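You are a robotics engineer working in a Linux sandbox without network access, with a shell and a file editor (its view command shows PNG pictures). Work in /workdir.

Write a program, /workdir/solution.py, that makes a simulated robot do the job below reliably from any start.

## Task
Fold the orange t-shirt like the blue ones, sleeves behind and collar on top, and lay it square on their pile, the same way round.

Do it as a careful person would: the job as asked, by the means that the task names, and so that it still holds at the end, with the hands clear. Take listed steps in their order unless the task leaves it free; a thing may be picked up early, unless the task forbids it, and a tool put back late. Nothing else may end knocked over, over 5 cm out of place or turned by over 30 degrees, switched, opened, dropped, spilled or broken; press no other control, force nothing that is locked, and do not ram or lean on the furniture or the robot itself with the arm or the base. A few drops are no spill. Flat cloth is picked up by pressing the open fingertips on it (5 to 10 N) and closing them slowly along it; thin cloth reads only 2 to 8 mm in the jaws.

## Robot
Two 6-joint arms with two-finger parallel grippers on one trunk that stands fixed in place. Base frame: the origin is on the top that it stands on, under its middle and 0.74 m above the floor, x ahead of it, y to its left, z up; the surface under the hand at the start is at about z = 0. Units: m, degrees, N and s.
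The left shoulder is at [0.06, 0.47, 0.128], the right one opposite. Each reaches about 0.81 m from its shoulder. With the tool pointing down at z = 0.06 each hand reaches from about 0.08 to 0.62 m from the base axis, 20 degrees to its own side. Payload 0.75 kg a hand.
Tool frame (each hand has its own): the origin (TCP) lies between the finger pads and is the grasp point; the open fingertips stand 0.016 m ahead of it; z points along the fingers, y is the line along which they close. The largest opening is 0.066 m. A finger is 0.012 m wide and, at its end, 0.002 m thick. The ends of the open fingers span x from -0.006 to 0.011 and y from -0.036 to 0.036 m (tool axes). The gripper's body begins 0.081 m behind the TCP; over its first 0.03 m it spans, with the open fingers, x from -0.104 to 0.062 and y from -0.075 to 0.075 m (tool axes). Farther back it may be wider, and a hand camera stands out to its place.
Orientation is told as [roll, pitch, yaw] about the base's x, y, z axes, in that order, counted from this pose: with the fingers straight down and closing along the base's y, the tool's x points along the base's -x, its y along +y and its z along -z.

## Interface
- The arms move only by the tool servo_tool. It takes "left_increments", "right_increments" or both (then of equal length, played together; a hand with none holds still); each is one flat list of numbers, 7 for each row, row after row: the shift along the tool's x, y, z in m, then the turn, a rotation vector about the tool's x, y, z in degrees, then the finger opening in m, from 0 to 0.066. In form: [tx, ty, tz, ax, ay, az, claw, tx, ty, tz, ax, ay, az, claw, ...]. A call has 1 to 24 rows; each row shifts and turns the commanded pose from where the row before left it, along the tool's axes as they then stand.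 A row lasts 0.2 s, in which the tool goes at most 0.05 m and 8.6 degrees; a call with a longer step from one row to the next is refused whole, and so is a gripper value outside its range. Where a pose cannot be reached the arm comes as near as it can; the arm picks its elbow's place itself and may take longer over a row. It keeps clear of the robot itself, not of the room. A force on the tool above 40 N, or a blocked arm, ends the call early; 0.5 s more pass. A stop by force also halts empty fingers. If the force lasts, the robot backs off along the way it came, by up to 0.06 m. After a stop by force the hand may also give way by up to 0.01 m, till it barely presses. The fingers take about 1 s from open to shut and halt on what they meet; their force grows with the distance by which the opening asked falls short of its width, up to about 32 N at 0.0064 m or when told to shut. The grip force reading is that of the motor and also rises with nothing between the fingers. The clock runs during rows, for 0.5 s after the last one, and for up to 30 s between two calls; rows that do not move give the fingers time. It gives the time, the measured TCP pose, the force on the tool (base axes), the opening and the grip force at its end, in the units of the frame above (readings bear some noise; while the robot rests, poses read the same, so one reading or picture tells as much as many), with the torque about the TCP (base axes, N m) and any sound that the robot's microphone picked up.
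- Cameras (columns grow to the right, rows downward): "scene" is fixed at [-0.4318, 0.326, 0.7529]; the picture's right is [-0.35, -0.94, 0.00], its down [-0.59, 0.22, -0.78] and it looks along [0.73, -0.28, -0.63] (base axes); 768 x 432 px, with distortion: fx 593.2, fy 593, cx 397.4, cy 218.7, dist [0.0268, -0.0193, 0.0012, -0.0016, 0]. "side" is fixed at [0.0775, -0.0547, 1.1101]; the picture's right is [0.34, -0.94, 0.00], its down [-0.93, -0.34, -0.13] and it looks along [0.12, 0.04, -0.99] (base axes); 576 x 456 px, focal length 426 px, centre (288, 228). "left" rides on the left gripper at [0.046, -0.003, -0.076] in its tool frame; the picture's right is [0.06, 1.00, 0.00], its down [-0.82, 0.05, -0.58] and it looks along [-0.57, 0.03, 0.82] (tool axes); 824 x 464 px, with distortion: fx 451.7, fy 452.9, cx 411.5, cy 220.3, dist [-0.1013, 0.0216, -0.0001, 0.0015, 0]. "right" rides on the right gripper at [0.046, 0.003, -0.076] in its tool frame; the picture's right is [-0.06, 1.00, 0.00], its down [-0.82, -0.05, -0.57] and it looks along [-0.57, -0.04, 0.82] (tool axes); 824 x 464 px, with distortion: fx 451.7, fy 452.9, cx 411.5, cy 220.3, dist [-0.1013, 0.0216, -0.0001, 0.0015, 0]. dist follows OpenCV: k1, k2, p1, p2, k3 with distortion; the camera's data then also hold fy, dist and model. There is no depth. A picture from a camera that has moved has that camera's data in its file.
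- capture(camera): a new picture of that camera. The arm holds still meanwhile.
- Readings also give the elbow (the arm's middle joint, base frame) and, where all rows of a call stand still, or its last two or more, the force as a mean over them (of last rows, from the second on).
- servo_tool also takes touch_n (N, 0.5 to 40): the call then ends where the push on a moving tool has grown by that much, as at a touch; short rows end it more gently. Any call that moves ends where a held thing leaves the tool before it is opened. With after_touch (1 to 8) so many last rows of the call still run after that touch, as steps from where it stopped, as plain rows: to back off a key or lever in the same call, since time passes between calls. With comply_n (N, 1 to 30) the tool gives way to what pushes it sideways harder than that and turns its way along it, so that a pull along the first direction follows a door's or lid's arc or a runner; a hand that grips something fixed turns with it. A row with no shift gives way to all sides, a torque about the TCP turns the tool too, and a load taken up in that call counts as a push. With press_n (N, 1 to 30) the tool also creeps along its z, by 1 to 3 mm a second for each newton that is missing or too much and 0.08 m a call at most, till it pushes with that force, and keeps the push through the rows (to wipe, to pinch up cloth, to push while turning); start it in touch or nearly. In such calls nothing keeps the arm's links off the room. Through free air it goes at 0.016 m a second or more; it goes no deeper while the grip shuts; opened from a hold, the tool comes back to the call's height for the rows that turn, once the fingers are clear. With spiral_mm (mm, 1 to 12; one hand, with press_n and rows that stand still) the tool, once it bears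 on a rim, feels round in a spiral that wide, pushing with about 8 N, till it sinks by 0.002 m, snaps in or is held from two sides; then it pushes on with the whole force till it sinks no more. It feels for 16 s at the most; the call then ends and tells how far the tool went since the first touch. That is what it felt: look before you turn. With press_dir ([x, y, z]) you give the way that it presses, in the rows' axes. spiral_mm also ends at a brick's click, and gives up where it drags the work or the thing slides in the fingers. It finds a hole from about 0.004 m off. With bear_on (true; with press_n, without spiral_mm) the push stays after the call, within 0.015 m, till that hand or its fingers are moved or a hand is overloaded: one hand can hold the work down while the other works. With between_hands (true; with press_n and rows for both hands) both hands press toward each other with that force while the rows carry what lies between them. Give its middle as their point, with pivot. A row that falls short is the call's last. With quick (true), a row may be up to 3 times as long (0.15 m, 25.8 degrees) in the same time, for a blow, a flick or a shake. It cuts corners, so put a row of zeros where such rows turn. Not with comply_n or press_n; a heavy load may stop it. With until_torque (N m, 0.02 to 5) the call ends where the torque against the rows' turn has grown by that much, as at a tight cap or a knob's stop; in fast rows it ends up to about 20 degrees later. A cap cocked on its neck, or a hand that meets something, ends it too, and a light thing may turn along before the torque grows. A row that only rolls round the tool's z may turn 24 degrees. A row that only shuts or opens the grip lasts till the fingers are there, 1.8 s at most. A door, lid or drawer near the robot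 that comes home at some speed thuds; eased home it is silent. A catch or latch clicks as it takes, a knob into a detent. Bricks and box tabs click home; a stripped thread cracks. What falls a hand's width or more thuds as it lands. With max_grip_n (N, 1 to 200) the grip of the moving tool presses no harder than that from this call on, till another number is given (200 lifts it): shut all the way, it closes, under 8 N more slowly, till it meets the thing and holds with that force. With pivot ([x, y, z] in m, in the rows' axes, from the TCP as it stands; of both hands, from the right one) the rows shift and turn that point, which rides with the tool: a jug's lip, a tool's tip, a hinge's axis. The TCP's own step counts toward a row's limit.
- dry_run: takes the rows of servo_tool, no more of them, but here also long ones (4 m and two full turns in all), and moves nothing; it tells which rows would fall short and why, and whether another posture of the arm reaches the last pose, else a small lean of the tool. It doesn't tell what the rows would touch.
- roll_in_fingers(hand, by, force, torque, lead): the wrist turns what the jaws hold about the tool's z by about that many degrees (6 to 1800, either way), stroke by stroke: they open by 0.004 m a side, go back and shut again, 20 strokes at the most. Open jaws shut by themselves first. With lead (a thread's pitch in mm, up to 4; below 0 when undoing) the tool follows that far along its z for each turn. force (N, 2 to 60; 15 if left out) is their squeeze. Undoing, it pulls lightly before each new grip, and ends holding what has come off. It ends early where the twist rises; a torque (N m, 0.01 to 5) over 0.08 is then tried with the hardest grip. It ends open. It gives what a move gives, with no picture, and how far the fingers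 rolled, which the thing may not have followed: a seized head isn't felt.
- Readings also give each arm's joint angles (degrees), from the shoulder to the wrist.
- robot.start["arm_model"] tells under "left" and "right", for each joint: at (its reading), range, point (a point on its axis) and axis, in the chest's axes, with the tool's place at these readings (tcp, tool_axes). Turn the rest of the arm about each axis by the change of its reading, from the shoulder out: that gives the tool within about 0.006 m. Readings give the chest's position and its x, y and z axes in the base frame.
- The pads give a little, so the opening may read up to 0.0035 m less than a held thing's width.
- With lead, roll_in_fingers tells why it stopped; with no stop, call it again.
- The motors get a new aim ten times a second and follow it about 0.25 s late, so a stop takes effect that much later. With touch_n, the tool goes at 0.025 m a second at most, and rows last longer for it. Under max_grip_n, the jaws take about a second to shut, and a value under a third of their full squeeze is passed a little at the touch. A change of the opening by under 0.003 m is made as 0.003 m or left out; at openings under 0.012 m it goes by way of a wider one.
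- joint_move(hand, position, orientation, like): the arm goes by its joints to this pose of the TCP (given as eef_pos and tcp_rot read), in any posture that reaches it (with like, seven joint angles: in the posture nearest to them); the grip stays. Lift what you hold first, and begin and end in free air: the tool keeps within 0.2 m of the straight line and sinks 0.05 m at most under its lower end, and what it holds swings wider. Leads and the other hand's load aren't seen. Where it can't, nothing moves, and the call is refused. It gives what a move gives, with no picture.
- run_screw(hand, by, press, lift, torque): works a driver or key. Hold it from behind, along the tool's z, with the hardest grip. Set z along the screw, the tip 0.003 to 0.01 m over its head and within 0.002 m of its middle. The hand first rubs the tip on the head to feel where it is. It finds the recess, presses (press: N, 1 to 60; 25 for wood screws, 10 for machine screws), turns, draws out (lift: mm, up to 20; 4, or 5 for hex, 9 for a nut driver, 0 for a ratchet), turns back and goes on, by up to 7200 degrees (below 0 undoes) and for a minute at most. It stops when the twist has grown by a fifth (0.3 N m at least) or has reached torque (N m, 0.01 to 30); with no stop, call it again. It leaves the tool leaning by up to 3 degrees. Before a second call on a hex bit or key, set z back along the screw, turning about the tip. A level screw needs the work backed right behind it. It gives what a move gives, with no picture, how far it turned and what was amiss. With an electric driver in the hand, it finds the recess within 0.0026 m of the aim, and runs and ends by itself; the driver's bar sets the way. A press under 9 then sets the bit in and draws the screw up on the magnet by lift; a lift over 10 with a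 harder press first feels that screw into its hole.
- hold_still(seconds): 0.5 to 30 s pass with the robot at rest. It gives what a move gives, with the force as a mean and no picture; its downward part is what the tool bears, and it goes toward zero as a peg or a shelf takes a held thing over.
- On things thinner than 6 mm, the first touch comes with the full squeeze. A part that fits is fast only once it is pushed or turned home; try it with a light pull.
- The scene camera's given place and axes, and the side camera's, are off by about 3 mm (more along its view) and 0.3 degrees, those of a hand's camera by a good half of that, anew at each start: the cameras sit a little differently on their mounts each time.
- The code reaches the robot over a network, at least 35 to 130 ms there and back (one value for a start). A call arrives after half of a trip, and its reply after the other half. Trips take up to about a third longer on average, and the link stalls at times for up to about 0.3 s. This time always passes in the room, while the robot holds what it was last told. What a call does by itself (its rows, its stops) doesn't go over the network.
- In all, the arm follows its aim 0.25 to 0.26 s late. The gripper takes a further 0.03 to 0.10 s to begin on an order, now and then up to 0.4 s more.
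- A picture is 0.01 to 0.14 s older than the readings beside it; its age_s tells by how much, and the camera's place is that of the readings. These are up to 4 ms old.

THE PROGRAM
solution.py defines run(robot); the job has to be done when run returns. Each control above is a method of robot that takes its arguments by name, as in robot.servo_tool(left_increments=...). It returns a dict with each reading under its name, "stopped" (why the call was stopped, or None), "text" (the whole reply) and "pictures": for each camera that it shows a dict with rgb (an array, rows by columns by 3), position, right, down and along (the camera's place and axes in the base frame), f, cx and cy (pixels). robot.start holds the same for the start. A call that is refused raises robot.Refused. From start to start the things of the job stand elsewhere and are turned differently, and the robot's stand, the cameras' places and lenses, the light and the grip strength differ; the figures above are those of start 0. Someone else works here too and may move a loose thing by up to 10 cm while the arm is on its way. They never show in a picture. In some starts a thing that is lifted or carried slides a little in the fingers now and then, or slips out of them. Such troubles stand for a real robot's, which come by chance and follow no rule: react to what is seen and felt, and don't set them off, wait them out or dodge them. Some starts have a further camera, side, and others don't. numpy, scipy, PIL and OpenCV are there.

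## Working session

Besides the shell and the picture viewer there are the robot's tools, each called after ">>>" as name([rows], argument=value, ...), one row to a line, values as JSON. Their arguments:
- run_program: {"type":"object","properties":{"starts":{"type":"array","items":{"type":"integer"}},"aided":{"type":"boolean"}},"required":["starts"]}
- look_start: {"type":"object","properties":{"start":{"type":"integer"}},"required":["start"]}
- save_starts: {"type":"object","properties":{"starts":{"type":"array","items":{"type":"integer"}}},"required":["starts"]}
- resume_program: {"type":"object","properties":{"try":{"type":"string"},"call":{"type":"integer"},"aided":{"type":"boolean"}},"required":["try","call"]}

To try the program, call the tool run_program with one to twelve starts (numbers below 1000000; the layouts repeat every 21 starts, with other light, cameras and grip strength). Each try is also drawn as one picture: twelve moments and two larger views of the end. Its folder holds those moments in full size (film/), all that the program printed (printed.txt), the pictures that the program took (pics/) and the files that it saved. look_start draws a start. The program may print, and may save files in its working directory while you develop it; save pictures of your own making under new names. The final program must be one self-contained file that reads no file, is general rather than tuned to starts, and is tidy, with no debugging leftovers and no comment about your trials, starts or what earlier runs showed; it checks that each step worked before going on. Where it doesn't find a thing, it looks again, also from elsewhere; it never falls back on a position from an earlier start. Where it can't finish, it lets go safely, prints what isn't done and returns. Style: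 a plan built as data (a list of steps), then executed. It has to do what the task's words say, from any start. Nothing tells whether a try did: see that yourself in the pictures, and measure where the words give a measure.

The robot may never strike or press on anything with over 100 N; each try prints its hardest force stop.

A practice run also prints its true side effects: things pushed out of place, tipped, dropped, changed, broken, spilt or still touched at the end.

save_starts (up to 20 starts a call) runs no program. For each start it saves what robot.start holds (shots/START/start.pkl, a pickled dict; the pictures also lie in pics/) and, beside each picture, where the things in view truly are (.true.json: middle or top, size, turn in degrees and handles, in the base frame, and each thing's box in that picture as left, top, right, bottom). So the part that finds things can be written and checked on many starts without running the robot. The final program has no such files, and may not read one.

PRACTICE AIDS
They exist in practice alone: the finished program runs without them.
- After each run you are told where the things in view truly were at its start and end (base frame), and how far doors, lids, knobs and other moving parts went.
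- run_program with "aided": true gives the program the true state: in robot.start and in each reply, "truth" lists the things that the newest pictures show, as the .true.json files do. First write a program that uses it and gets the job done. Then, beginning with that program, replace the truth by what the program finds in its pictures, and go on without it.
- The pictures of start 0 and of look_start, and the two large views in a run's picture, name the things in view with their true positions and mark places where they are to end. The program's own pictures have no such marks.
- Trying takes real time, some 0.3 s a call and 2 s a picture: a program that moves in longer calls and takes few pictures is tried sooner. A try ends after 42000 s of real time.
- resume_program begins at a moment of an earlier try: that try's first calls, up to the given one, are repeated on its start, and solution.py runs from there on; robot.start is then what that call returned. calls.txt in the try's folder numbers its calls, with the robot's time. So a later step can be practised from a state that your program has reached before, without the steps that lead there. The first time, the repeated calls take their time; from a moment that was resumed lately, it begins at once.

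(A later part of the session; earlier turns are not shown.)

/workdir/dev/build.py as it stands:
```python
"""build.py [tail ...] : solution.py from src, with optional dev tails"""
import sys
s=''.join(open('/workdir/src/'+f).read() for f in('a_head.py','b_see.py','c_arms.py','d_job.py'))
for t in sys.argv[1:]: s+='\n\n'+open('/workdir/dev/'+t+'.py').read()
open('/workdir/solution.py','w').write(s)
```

```bash
cd /workdir/dev; python3 build.py; python3 t22.py 073 | cut -c1-200; python3 t45.py '073_start4207' '073_start4215' '073_start4209' | cut -c1-150
```

```text
073:4203 top 0.000 open 0.00 | size 236 208 mid  13   1 turn  13 fill 0.857 area 0.0428 print 0.0040 at -38   0 | a [-101.  122.] b [-102.   97.] box [-120.  130. -117.  113.]
073:4203 top 0.000 open 0.00 | size 242 194 mid   7   4 turn   3 fill 0.848 area 0.0404 print 0.0045 at -29 -10 | a [-110.  119.] b [-88.  96.] box [-114.  130.  -93.  103.]
073:4205 top 0.000 open 0.00 | size 236 198 mid  -2   4 turn  -0 fill 0.858 area 0.0408 print 0.0044 at -29 -16 | a [-116.  109.] b [-91.  94.] box [-120.  116.  -95.  104.]
073:4206 top 0.000 open 0.00 | size 242 184 mid   3  -3 turn  -4 fill 0.871 area 0.0395 print 0.0039 at -35  -9 | a [-113.  108.] b [-92.  88.] box [-117.  120.  -96.   95.]
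073:4207 top 0.000 open 0.00 | size 246 193 mid -13  -8 turn   2 fill 0.837 area 0.0404 print 0.0038 at -36  11 | a [-123.   99.] b [-102.   83.] box [-132.  108. -108.   92.]
073:4207 top 0.000 open 0.00 | size 234 191 mid  10  -4 turn   3 fill 0.849 area 0.0387 print 0.0035 at -41   1 | a [-101.  116.] b [-94.  83.] box [-104.  125. -101.   96.]
073:4207 top 0.000 open 0.00 | size 251 206 mid -25  -1 turn   7 fill 0.833 area 0.0439 print 0.0034 at -36  27 | a [-134.   90.] b [-102.  102.] box [-141.   96. -113.  111.]
073:4209 top 0.000 open 0.00 | size 247 193 mid -12  -1 turn  -2 fill 0.855 area 0.0415 print 0.0039 at -33  -7 | a [-122.  100.] b [-96.  91.] box [-139.  112. -100.   94.]
073:4209 top 0.000 open 0.00 | size 246 188 mid  11   2 turn   2 fill 0.893 area 0.0421 print 0.0041 at -23   1 | a [-110.  128.] b [-90.  94.] box [-114.  136.  -91.   98.]
073:4209 top 0.000 open 0.00 | size 244 188 mid  13   2 turn   1 fill 0.901 area 0.0420 print 0.0041 at -20   0 | a [-107.  130.] b [-90.  94.] box [-110.  136.  -93.   98.]
073:4209 top 0.000 open 0.00 | size 266 183 mid  -1   6 turn   0 fill 0.847 area 0.0419 print 0.0039 at -20  -5 | a [-127.  117.] b [-84.  95.] box [-134.  132.  -86.   97.]
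073:4210 top 0.000 open 0.00 | size 261 190 mid   4 -20 turn   7 fill 0.863 area 0.0436 print 0.0048 at -34 -10 | a [-115.  118.] b [-113.   69.] box [-124.  142. -117.   82.]
073:4210 top 0.000 open 0.00 | size 253 209 mid  19 -22 turn  10 fill 0.856 area 0.0459 print 0.0046 at -38  -8 | a [-99. 132.] b [-121.   75.] box [-118.  151. -127.   94.]
073:4210 top 0.000 open 0.00 | size 240 210 mid  13 -23 turn   6 fill 0.871 area 0.0447 print 0.0049 at -39   8 | a [-108.  125.] b [-117.   77.] box [-116.  136. -119.   90.]
073:4211 top 0.000 open 0.00 | size 235 198 mid  -8  -7 turn  -3 fill 0.869 area 0.0413 print 0.0040 at -32  -3 | a [-118.   95.] b [-105.   90.] box [-127.  106. -108.   97.]
073:4213 top 0.000 open 0.00 | size 242 198 mid  -2  -8 turn   0 fill 0.869 area 0.0426 print 0.0039 at -36   3 | a [-113.  114.] b [-104.   89.] box [-123.  120. -107.   91.]
073:4214 top 0.000 open 0.00 | size 232 206 mid   7   0 turn   6 fill 0.833 area 0.0406 print 0.0040 at -37  -8 | a [-107.  113.] b [-100.   90.] box [-119.  120. -111.   92.]
073:4214 top 0.000 open 0.00 | size 235 184 mid -13   8 turn  -1 fill 0.890 area 0.0394 print 0.0041 at -35  -8 | a [-128.  100.] b [-81.  94.] box [-132.  105.  -86.   99.]
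073:4215 top 0.000 open 0.00 | size 274 175 mid  -7   4 turn   3 fill 0.797 area 0.0389 print 0.0039 at -13 -24 | a [-113.  120.] b [-79.  90.] box [-141.  134.  -82.   96.]
073:4215 top 0.000 open 0.00 | size 232 206 mid   5  -5 turn   6 fill 0.872 area 0.0425 print 0.0034 at -36  -4 | a [-108.  112.] b [-101.   94.] box [-114.  123. -115.  101.]
073:4215 top 0.000 open 0.00 | size 225 208 mid   6  -3 turn   5 fill 0.886 area 0.0422 print 0.0035 at -41   5 | a [-103.  113.] b [-102.   97.] box [-110.  122. -104.  105.]
073:4215 top 0.000 open 0.00 | size 239 193 mid  -1   0 turn   3 fill 0.856 area 0.0403 print 0.0040 at -37 -21 | a [-115.  104.] b [-93.  87.] box [-124.  124. -101.   98.]
073:4215 top 0.000 open 0.00 | size 243 191 mid  -5   6 turn  -2 fill 0.885 area 0.0418 print 0.0040 at -35 -30 | a [-124.  104.] b [-88.  97.] box [-129.  116.  -91.  100.]
073:4216 top 0.000 open 0.00 | size 240 196 mid  -1   1 turn  -2 fill 0.886 area 0.0423 print 0.0040 at -39  -2 | a [-120.  110.] b [-90.  99.] box [-123.  117.  -98.  102.]
073:4217 top 0.000 open 0.00 | size 239 187 mid   0   9 turn  -1 fill 0.891 area 0.0408 print 0.0042 at -33 -10 | a [-118.  109.] b [-82. 100.] box [-121.  120.  -83.  103.]
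4207#503 L ( 86   94) R (-49   94) sh ( -4    1)0.99 ( -0    6)0.91 tries 2 op 6.0 6.3 err [-7. -4. -3.] err [ 5.  5. -2.] err [-18.  -2.  -9.] err [ 
4207#594 L ( 88   99) R (-47   99) sh ( -4    1)0.98 ( -3    8)0.95 tries 1 op 4.7 3.7 err [-6. -1. -4.] err [ 5.  6. -3.] err [-16.  -2.  -9.] err [ 
4207#680 L ( 87   85) R (-48   85) sh ( -6    1)0.98 ( -1   21)0.94 tries 2 op 5.0 6.0 err [-8. -9. -9.] err [ 6.  5. -1.] err [-26.  -5.  -7.] err [ 
4215#137 L ( 77   93) R (-58   93) sh (  0    0)0.97 ( -1   12)0.97 tries 1 op 3.7 5.9 err [-3. -2. -2.] err [ 4.  7. -0.] err [-11.  -1.   5.] err [ 
4215#388 L ( 79   98) R (-56   98) sh ( -0    3)0.98 ( -5    7)0.95 tries 1 op 6.2 6.5 err [-10.  -5.  -7.] err [5. 6. 0.] err [-23.  -2.  -3.] err [ 
4215#491 L ( 88   95) R (-47   95) sh (  0    0)0.98 ( -3    3)0.95 tries 1 op 5.9 6.5 err [-7. -4. -3.] err [ 5.  7. -2.] err [-15.  -2.   1.] err [ 
4215#653 L ( 77   93) R (-58   93) sh ( -2    4)0.97 (  1   10)0.95 tries 1 op 4.3 6.5 err [-9. -4. -9.] err [ 4.  6. -2.] err [-19.  -0. -16.] err [ 
4215#749 L ( 71   97) R (-64   97) sh ( -1    1)0.97 ( -2   10)0.97 tries 1 op 4.3 6.5 err [-6. -2. -7.] err [ 5.  7. -5.] err [-15.   0. -15.] err [ 
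4209#143 L ( 81   99) R (-54   99) sh ( -4   -2)0.99 ( -0    3)0.98 tries 1 op 6.1 5.1 err [-8. -3. -2.] err [ 7.  6. -6.] err [-18.  -2.  -1.] err [ 
4209#344 L ( 65   87) R (-70   87) sh ( -4   -2)0.99 (  1    4)0.97 tries 1 op 5.1 4.4 err [-7. -0. -1.] err [ 5.  3. -7.] err [-15.   1.   2.] err [ 
4209#536 L ( 65   92) R (-70   92) sh ( -3   -3)0.99 ( -1    4)0.98 tries 1 op 3.7 6.1 err [-5. -3. -1.] err [ 7.  6. -6.] err [-12.  -1.  -1.] err [ 
```

View /workdir/view/b.png

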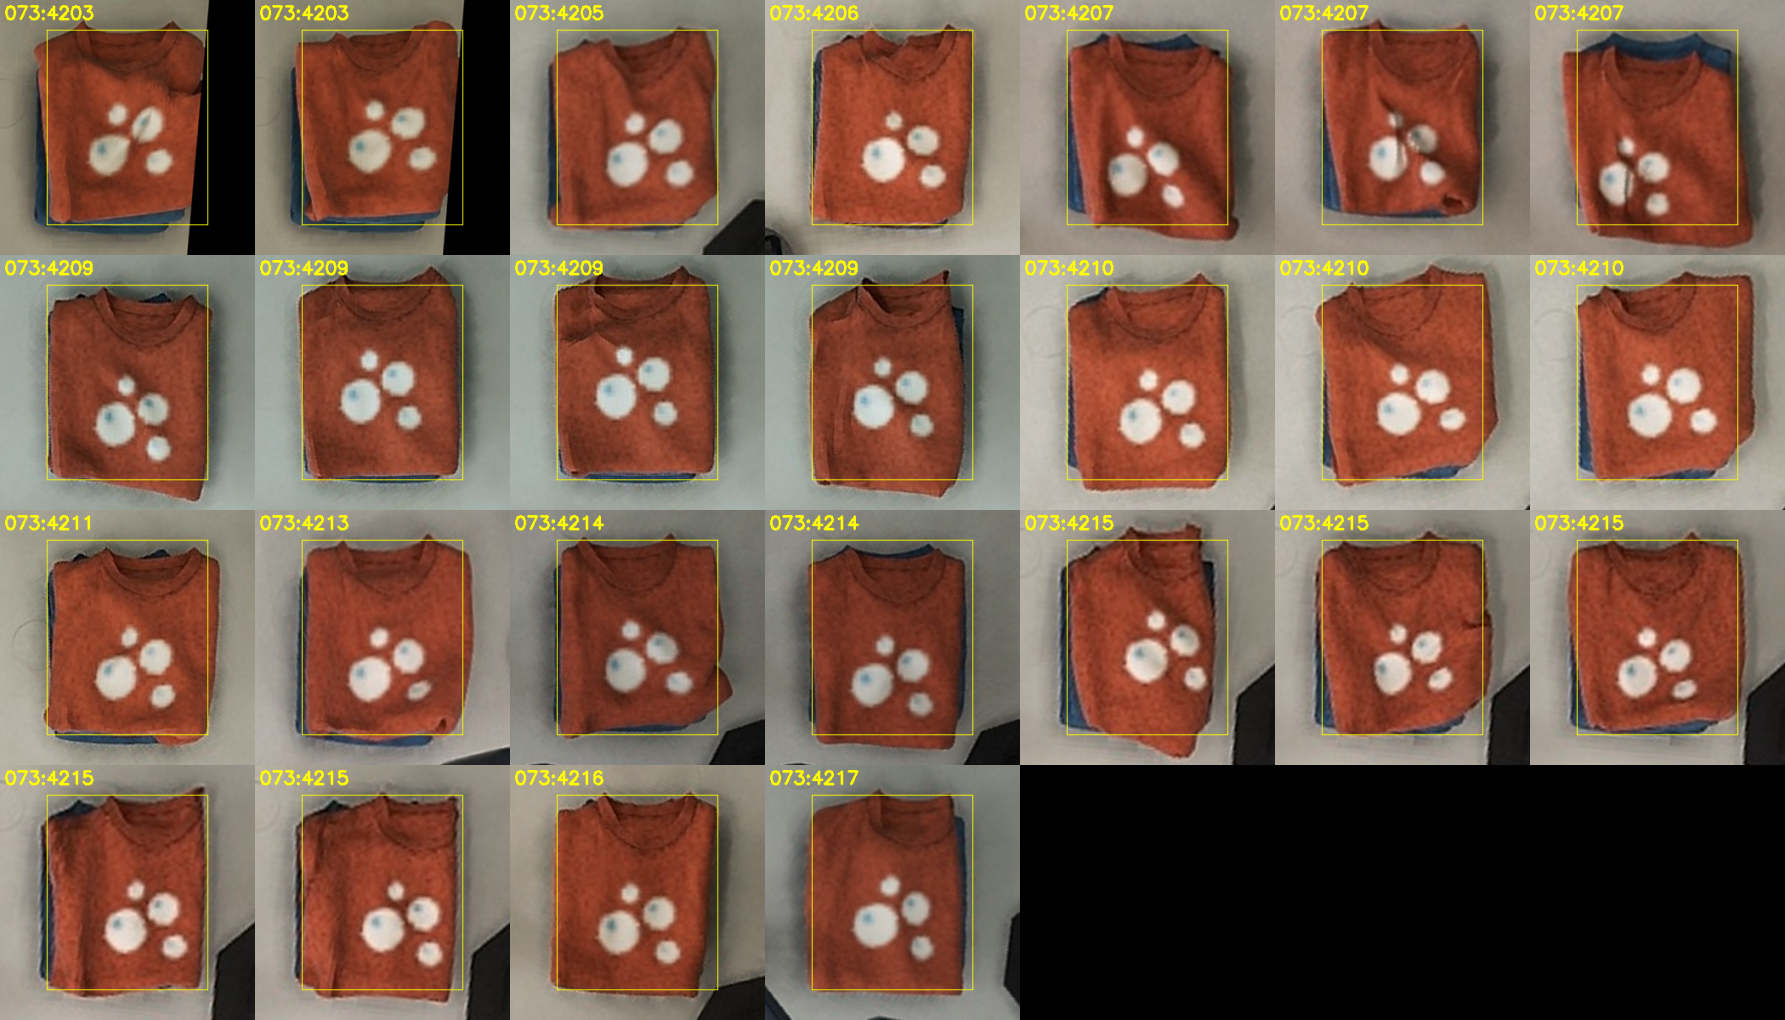

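View /workdir/view/a.png

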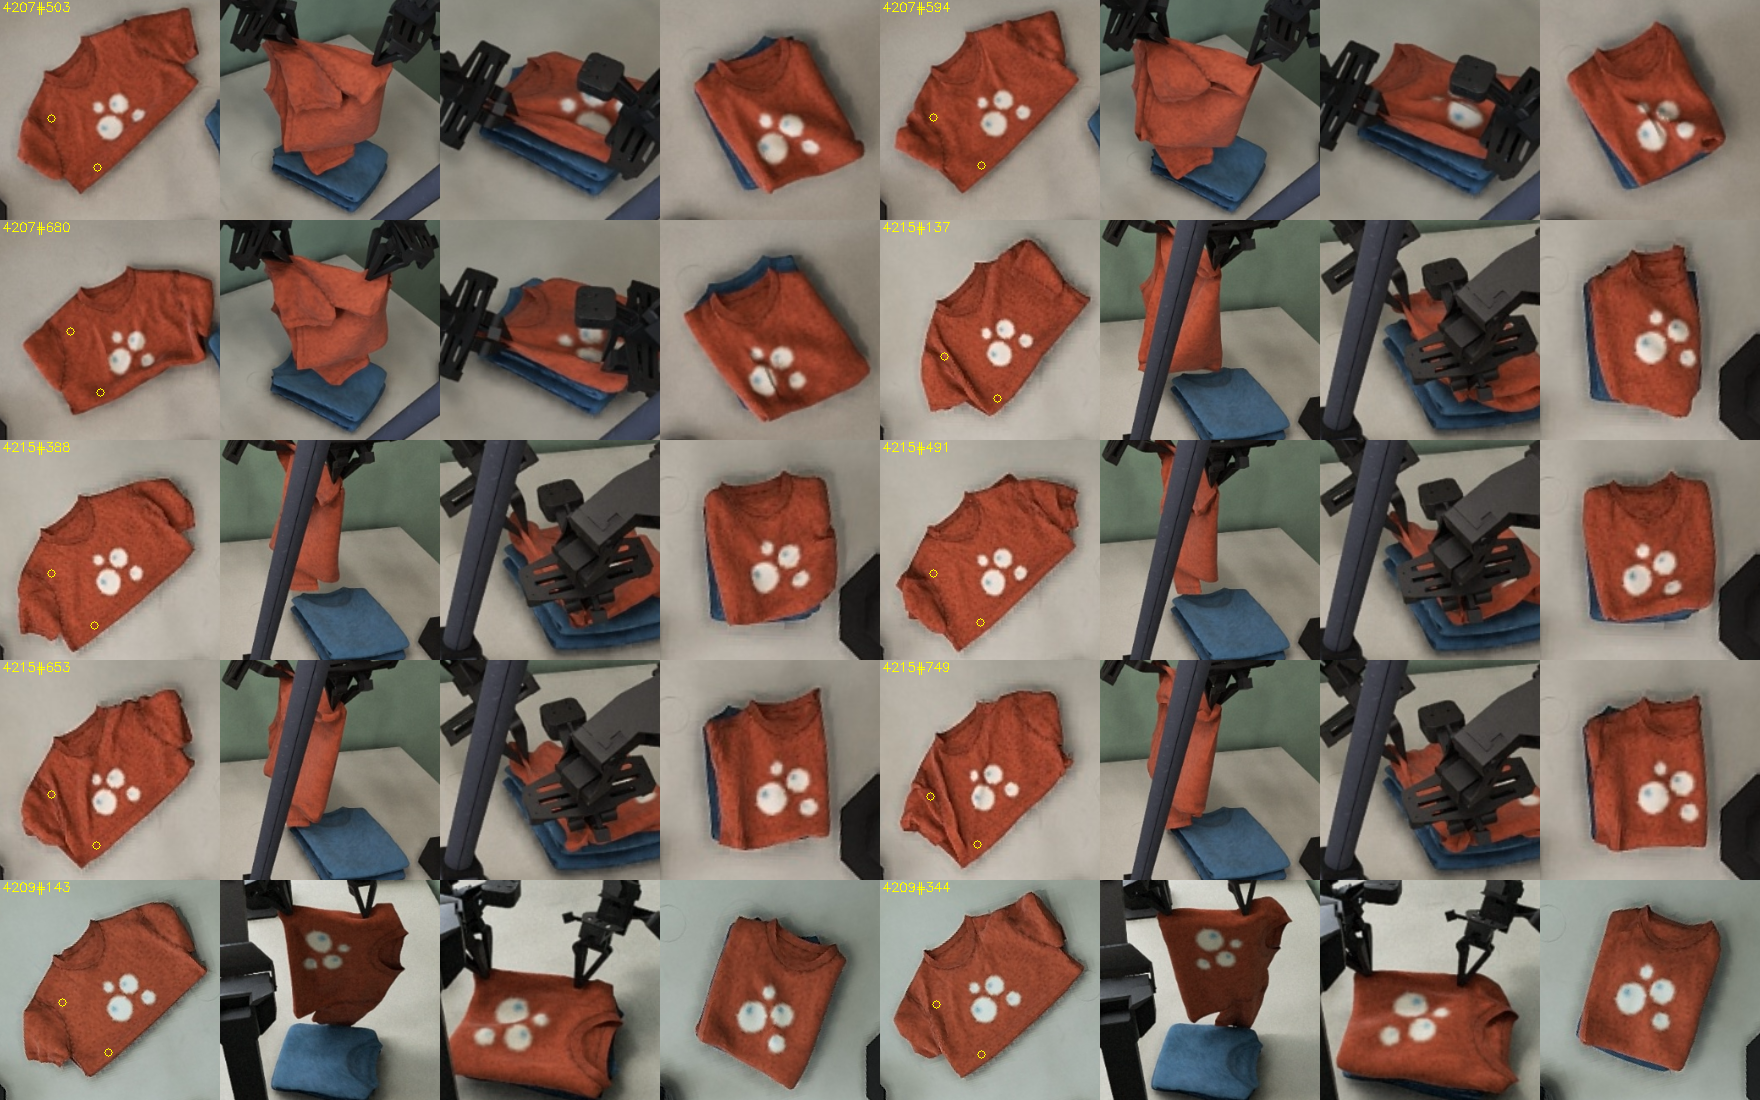

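```bash
cd /workdir/dev; python3 t44.py '073*' | cut -c1-140; python3 t43.py ../view/b.png '073*'
```

```text
4203#133 lay it  ax  -89 L ( 89   91) R ( 89 -145) sh ( 10    8)1.0 ( -4    0)0.9 op 3.4 3.6 -> med 127 139
4203#161 spread  ax   10 L (100   99) R (100 -104) sh (  2  -11)1.0 (  4   -1)0.9 op 3.6 2.4 -> med 123 129
4203#189 spread  ax  -16 L ( 67  129) R ( 67 -106) sh (  1    2)1.0 (  1   -2)1.0 op 5.3 2.6 -> top 94 122
4203#500 turn it ax  -92 L (105  116) R (105 -125) sh ( 14    9)1.0 ( -2   -0)0.9 op 4.1 2.4 ->  154 162
4203#639 take it ax  -12 L ( 46  110) R ( 46  -93) sh ( -3  -17)1.0 (  7   -7)0.9 op 4.3 2.9 ->  127 131
4205#60  lay it  ax  -88 L ( 84  114) R ( 84 -140) sh ( -8    6)0.9 (  2   -0)1.0 op 2.7 3.0 ->  146 147
4206#64  lay it  ax  -83 L ( 91  112) R ( 91 -140) sh ( -5    5)1.0 ( -2   -4)1.0 op 2.2 2.2 ->  130 140
4207#84  lay it  ax  -78 L ( 62  117) R ( 62 -146) sh ( -3   -3)1.0 (-11    5)1.0 op 3.7 3.2 -> top 114 126
4207#105 spread  ax   -0 L ( 77  128) R ( 77 -145) sh ( -4   -2)1.0 ( -8    6)1.0 op 4.3 2.5 -> top 106 132
4207#128 spread  ax    0 L ( 74  126) R ( 74 -143) sh ( -6    0)1.0 (-10    6)0.9 op 3.7 3.2 -> top 99 135
4207#193 lay it  ax  -81 L ( 90   83) R ( 90 -153) sh ( -3   -4)0.9 (-10    2)1.0 op 3.7 2.2 -> top slv 109 145
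4207#214 spread  ax    0 L ( 78   85) R ( 78 -165) sh ( -6   -2)1.0 ( -8   10)1.0 op 5.5 3.5 -> top slv 109 135
4207#442 lay it  ax  -77 L ( 96   92) R ( 96 -151) sh ( -5   -3)1.0 (-12    1)0.9 op 5.0 2.0 -> med slv 122 135
4207#464 spread  ax   -4 L ( 80   99) R ( 80 -156) sh ( -4   -2)1.0 ( -9    9)1.0 op 4.5 3.5 ->  139 150
4207#554 take it ax   -6 L ( 49   86) R ( 49 -104) sh (-10   -1)1.0 ( -6   15)1.0 op 5.0 4.0 ->  123 144
4207#640 take it ax  -10 L ( 48   86) R ( 48 -140) sh ( -4   -3)1.0 (-10   12)1.0 op 2.5 3.2 ->  133 144
4209#81  lay it  ax  -84 L ( 77  124) R ( 77 -134) sh (  6    1)1.0 (  0    2)1.0 op 2.7 3.4 -> med 123 144
4209#102 spread  ax    4 L ( 87  137) R ( 87 -131) sh (  0    0)1.0 (  2    2)1.0 op 3.1 3.1 ->  138 140
4209#303 lay it  ax  -79 L ( 67   89) R ( 67 -145) sh (  4    1)1.0 (  3    4)0.9 op 3.1 6.5 ->  141 137
4209#413 take it ax   21 L ( 44  148) R ( 44  -96) sh ( -3   -1)1.0 ( -3   -1)0.9 op 2.7 3.4 -> top 71 107
4209#433 spread  ax  -11 L ( 40  127) R ( 40 -128) sh (  2    0)1.0 (  2    0)1.0 op 5.8 3.7 -> top 68 74
4209#494 lay it  ax  -87 L ( 98  108) R ( 98 -140) sh (  4    4)1.0 (  0    4)0.9 op 3.1 3.7 ->  147 148
4209#583 take it ax  -14 L ( 39   76) R ( 39  -95) sh ( -9   -4)0.9 ( -2   -1)0.9 op 5.1 3.4 -> top slv 101 122
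4209#603 spread  ax   -4 L ( 85   33) R ( 85 -104) sh (  3   10)0.9 (  0   -6)0.8 op 3.7 2.4 -> hw med slv 121 127
4209#625 spread  ax   -3 L ( 56   85) R ( 56 -107) sh ( -6   -8)1.0 (  0   -4)0.9 op 3.7 4.4 -> top slv 113 136
4209#646 spread  ax    0 L ( 68   97) R ( 68 -147) sh ( -0  -12)1.0 ( -0   -2)1.0 op 4.4 3.4 -> top 107 136
4209#668 spread  ax    1 L ( 70   97) R ( 70 -163) sh ( -0  -14)1.0 ( -0   -2)1.0 op 4.8 3.1 -> top 101 128
4210#101 lay it  ax  -79 L ( 61  101) R ( 61 -145) sh ( -4    1)1.0 ( -9   -4)1.0 op 1.8 4.0 ->  134 136
4210#217 take it ax  -16 L ( 53   96) R ( 53 -111) sh ( -2    1)1.0 ( -4    1)1.0 op 4.7 4.0 -> slv 141 145
4210#244 spread  ax   -4 L (103   65) R (103 -138) sh (  4    4)0.9 ( -7    8)1.0 op 2.2 3.0 -> pr top slv 114 131
4210#473 turn it ax  -93 L ( 97  107) R ( 97 -132) sh ( -0    6)1.0 ( -4   -6)1.0 op 2.7 4.0 ->  141 157
4210#597 take it ax  -12 L ( 27  116) R ( 27  -87) sh ( -3    5)1.0 ( -0    2)1.0 op 2.7 2.7 -> top 101 94
4210#623 spread  ax    3 L ( 80  139) R ( 80  -86) sh ( -8    6)1.0 ( -7   18)0.9 op 3.5 2.0 -> top 94 112
4210#753 lay it  ax  -85 L ( 73  108) R ( 73 -148) sh ( -4    4)1.0 ( -7   -5)1.0 op 3.0 3.7 ->  147 150
4211#335 spread  ax  -87 L ( 99  124) R ( 99 -119) sh ( -2   -8)1.0 (  2    4)1.0 op 2.5 4.1 -> hem 142 154
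4211#356 spread  ax    8 L (107  102) R (107 -104) sh ( -2   -2)1.0 ( 13    4)1.0 op 3.9 3.2 -> hw pr hemend hem 123 131
4211#376 spread  ax  -11 L ( 82  121) R ( 82 -131) sh ( -2    2)1.0 (  2   -2)1.0 op 3.2 3.5 ->  138 149
4213#82  lay it  ax  -80 L ( 68  103) R ( 68 -150) sh ( -7    5)1.0 ( -3   -4)1.0 op 1.8 2.0 ->  142 146
4214#212 turn it ax  -90 L ( 64   77) R ( 64 -138) sh ( -2    2)1.0 ( -0    0)1.0 op 2.4 3.6 -> med 138 147
4214#233 spread  ax   10 L (102  104) R (102 -101) sh (  0    0)1.0 (-10   -0)0.9 op 3.4 2.2 -> med 127 131
4214#256 spread  ax  -15 L ( 68  121) R ( 68 -103) sh (  2    1)1.0 (  0    0)1.0 op 2.9 3.4 ->  136 139
4214#346 take it ax   -0 L ( 21   54) R ( 21 -131) sh ( -2   -0)0.9 ( -2   -0)1.0 op 2.4 2.9 -> slv 132 134
4214#367 spread  ax    6 L (104   70) R (104  -79) sh (-13   -9)0.9 (  0    2)1.0 op 1.9 2.4 -> hw med pr hemend top hem slv 74 124
4214#390 spread  ax    6 L ( 65   86) R ( 65 -128) sh ( -2    0)1.0 ( -4    0)1.0 op 2.9 4.1 -> top 108 124
4214#410 spread  ax    0 L ( 63  101) R ( 63 -133) sh ( -4   -2)1.0 (  0    2)1.0 op 3.6 3.1 -> hemend top 101 124
4214#621 lay it  ax  -81 L ( 59  109) R ( 59 -141) sh ( -2    0)1.0 ( -0   -2)1.0 op 2.6 3.6 -> med 142 145
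4214#640 spread  ax   -0 L ( 84  129) R ( 84 -129) sh ( -2   -0)1.0 ( -4   -4)1.0 op 2.9 4.1 -> med 141 153
4214#660 spread  ax   -2 L ( 90  128) R ( 90 -135) sh (  0    0)1.0 ( -2   -2)1.0 op 4.1 4.1 ->  118 140
4215#98  lay it  ax  -91 L ( 86   99) R ( 86 -142) sh ( -0    4)0.9 ( -0   -0)1.0 op 3.4 4.7 ->  135 144
4215#287 lay it  ax  -74 L ( 48  116) R ( 48 -133) sh ( -1    2)1.0 ( -1   -2)1.0 op 3.1 4.0 -> hw med pr 137 145
4215#307 spread  ax    1 L ( 86  138) R ( 86 -120) sh ( -2    0)1.0 ( -6    0)1.0 op 3.1 3.7 -> med pr 136 144
4215#327 spread  ax   -2 L ( 80  142) R ( 80 -113) sh ( -2   -0)1.0 ( -4   -0)1.0 op 3.4 5.3 -> med 131 138
4215#347 spread  ax    3 L ( 79  144) R ( 79 -117) sh ( -0   -2)1.0 ( -6    0)1.0 op 3.4 4.0 ->  135 129
4215#443 take it ax    8 L ( 58   95) R ( 58 -109) sh ( -4    1)1.0 ( -6   -1)1.0 op 4.0 2.5 ->  137 140
4215#539 take it ax    7 L ( 62  103) R ( 62 -117) sh ( -6   -1)1.0 ( -8    1)1.0 op 2.2 3.7 -> top 75 126
4215#605 lay it  ax  -88 L ( 95  108) R ( 95 -133) sh ( -2    4)0.9 ( -4   -2)1.0 op 2.5 4.7 ->  135 146
4215#707 take it ax   -8 L ( 55   76) R ( 55 -130) sh ( -4    1)0.9 (  0   -2)1.0 op 4.0 2.8 ->  123 131
4216#63  lay it  ax  -84 L ( 86  108) R ( 86 -142) sh (  0    4)0.9 (  7   -7)1.0 op 2.9 3.2 ->  124 133
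4217#124 turn it ax  -91 L ( 93   88) R ( 93 -143) sh ( 12    0)1.0 ( -2   -4)1.0 op 1.8 3.0 ->  128 135
51
```

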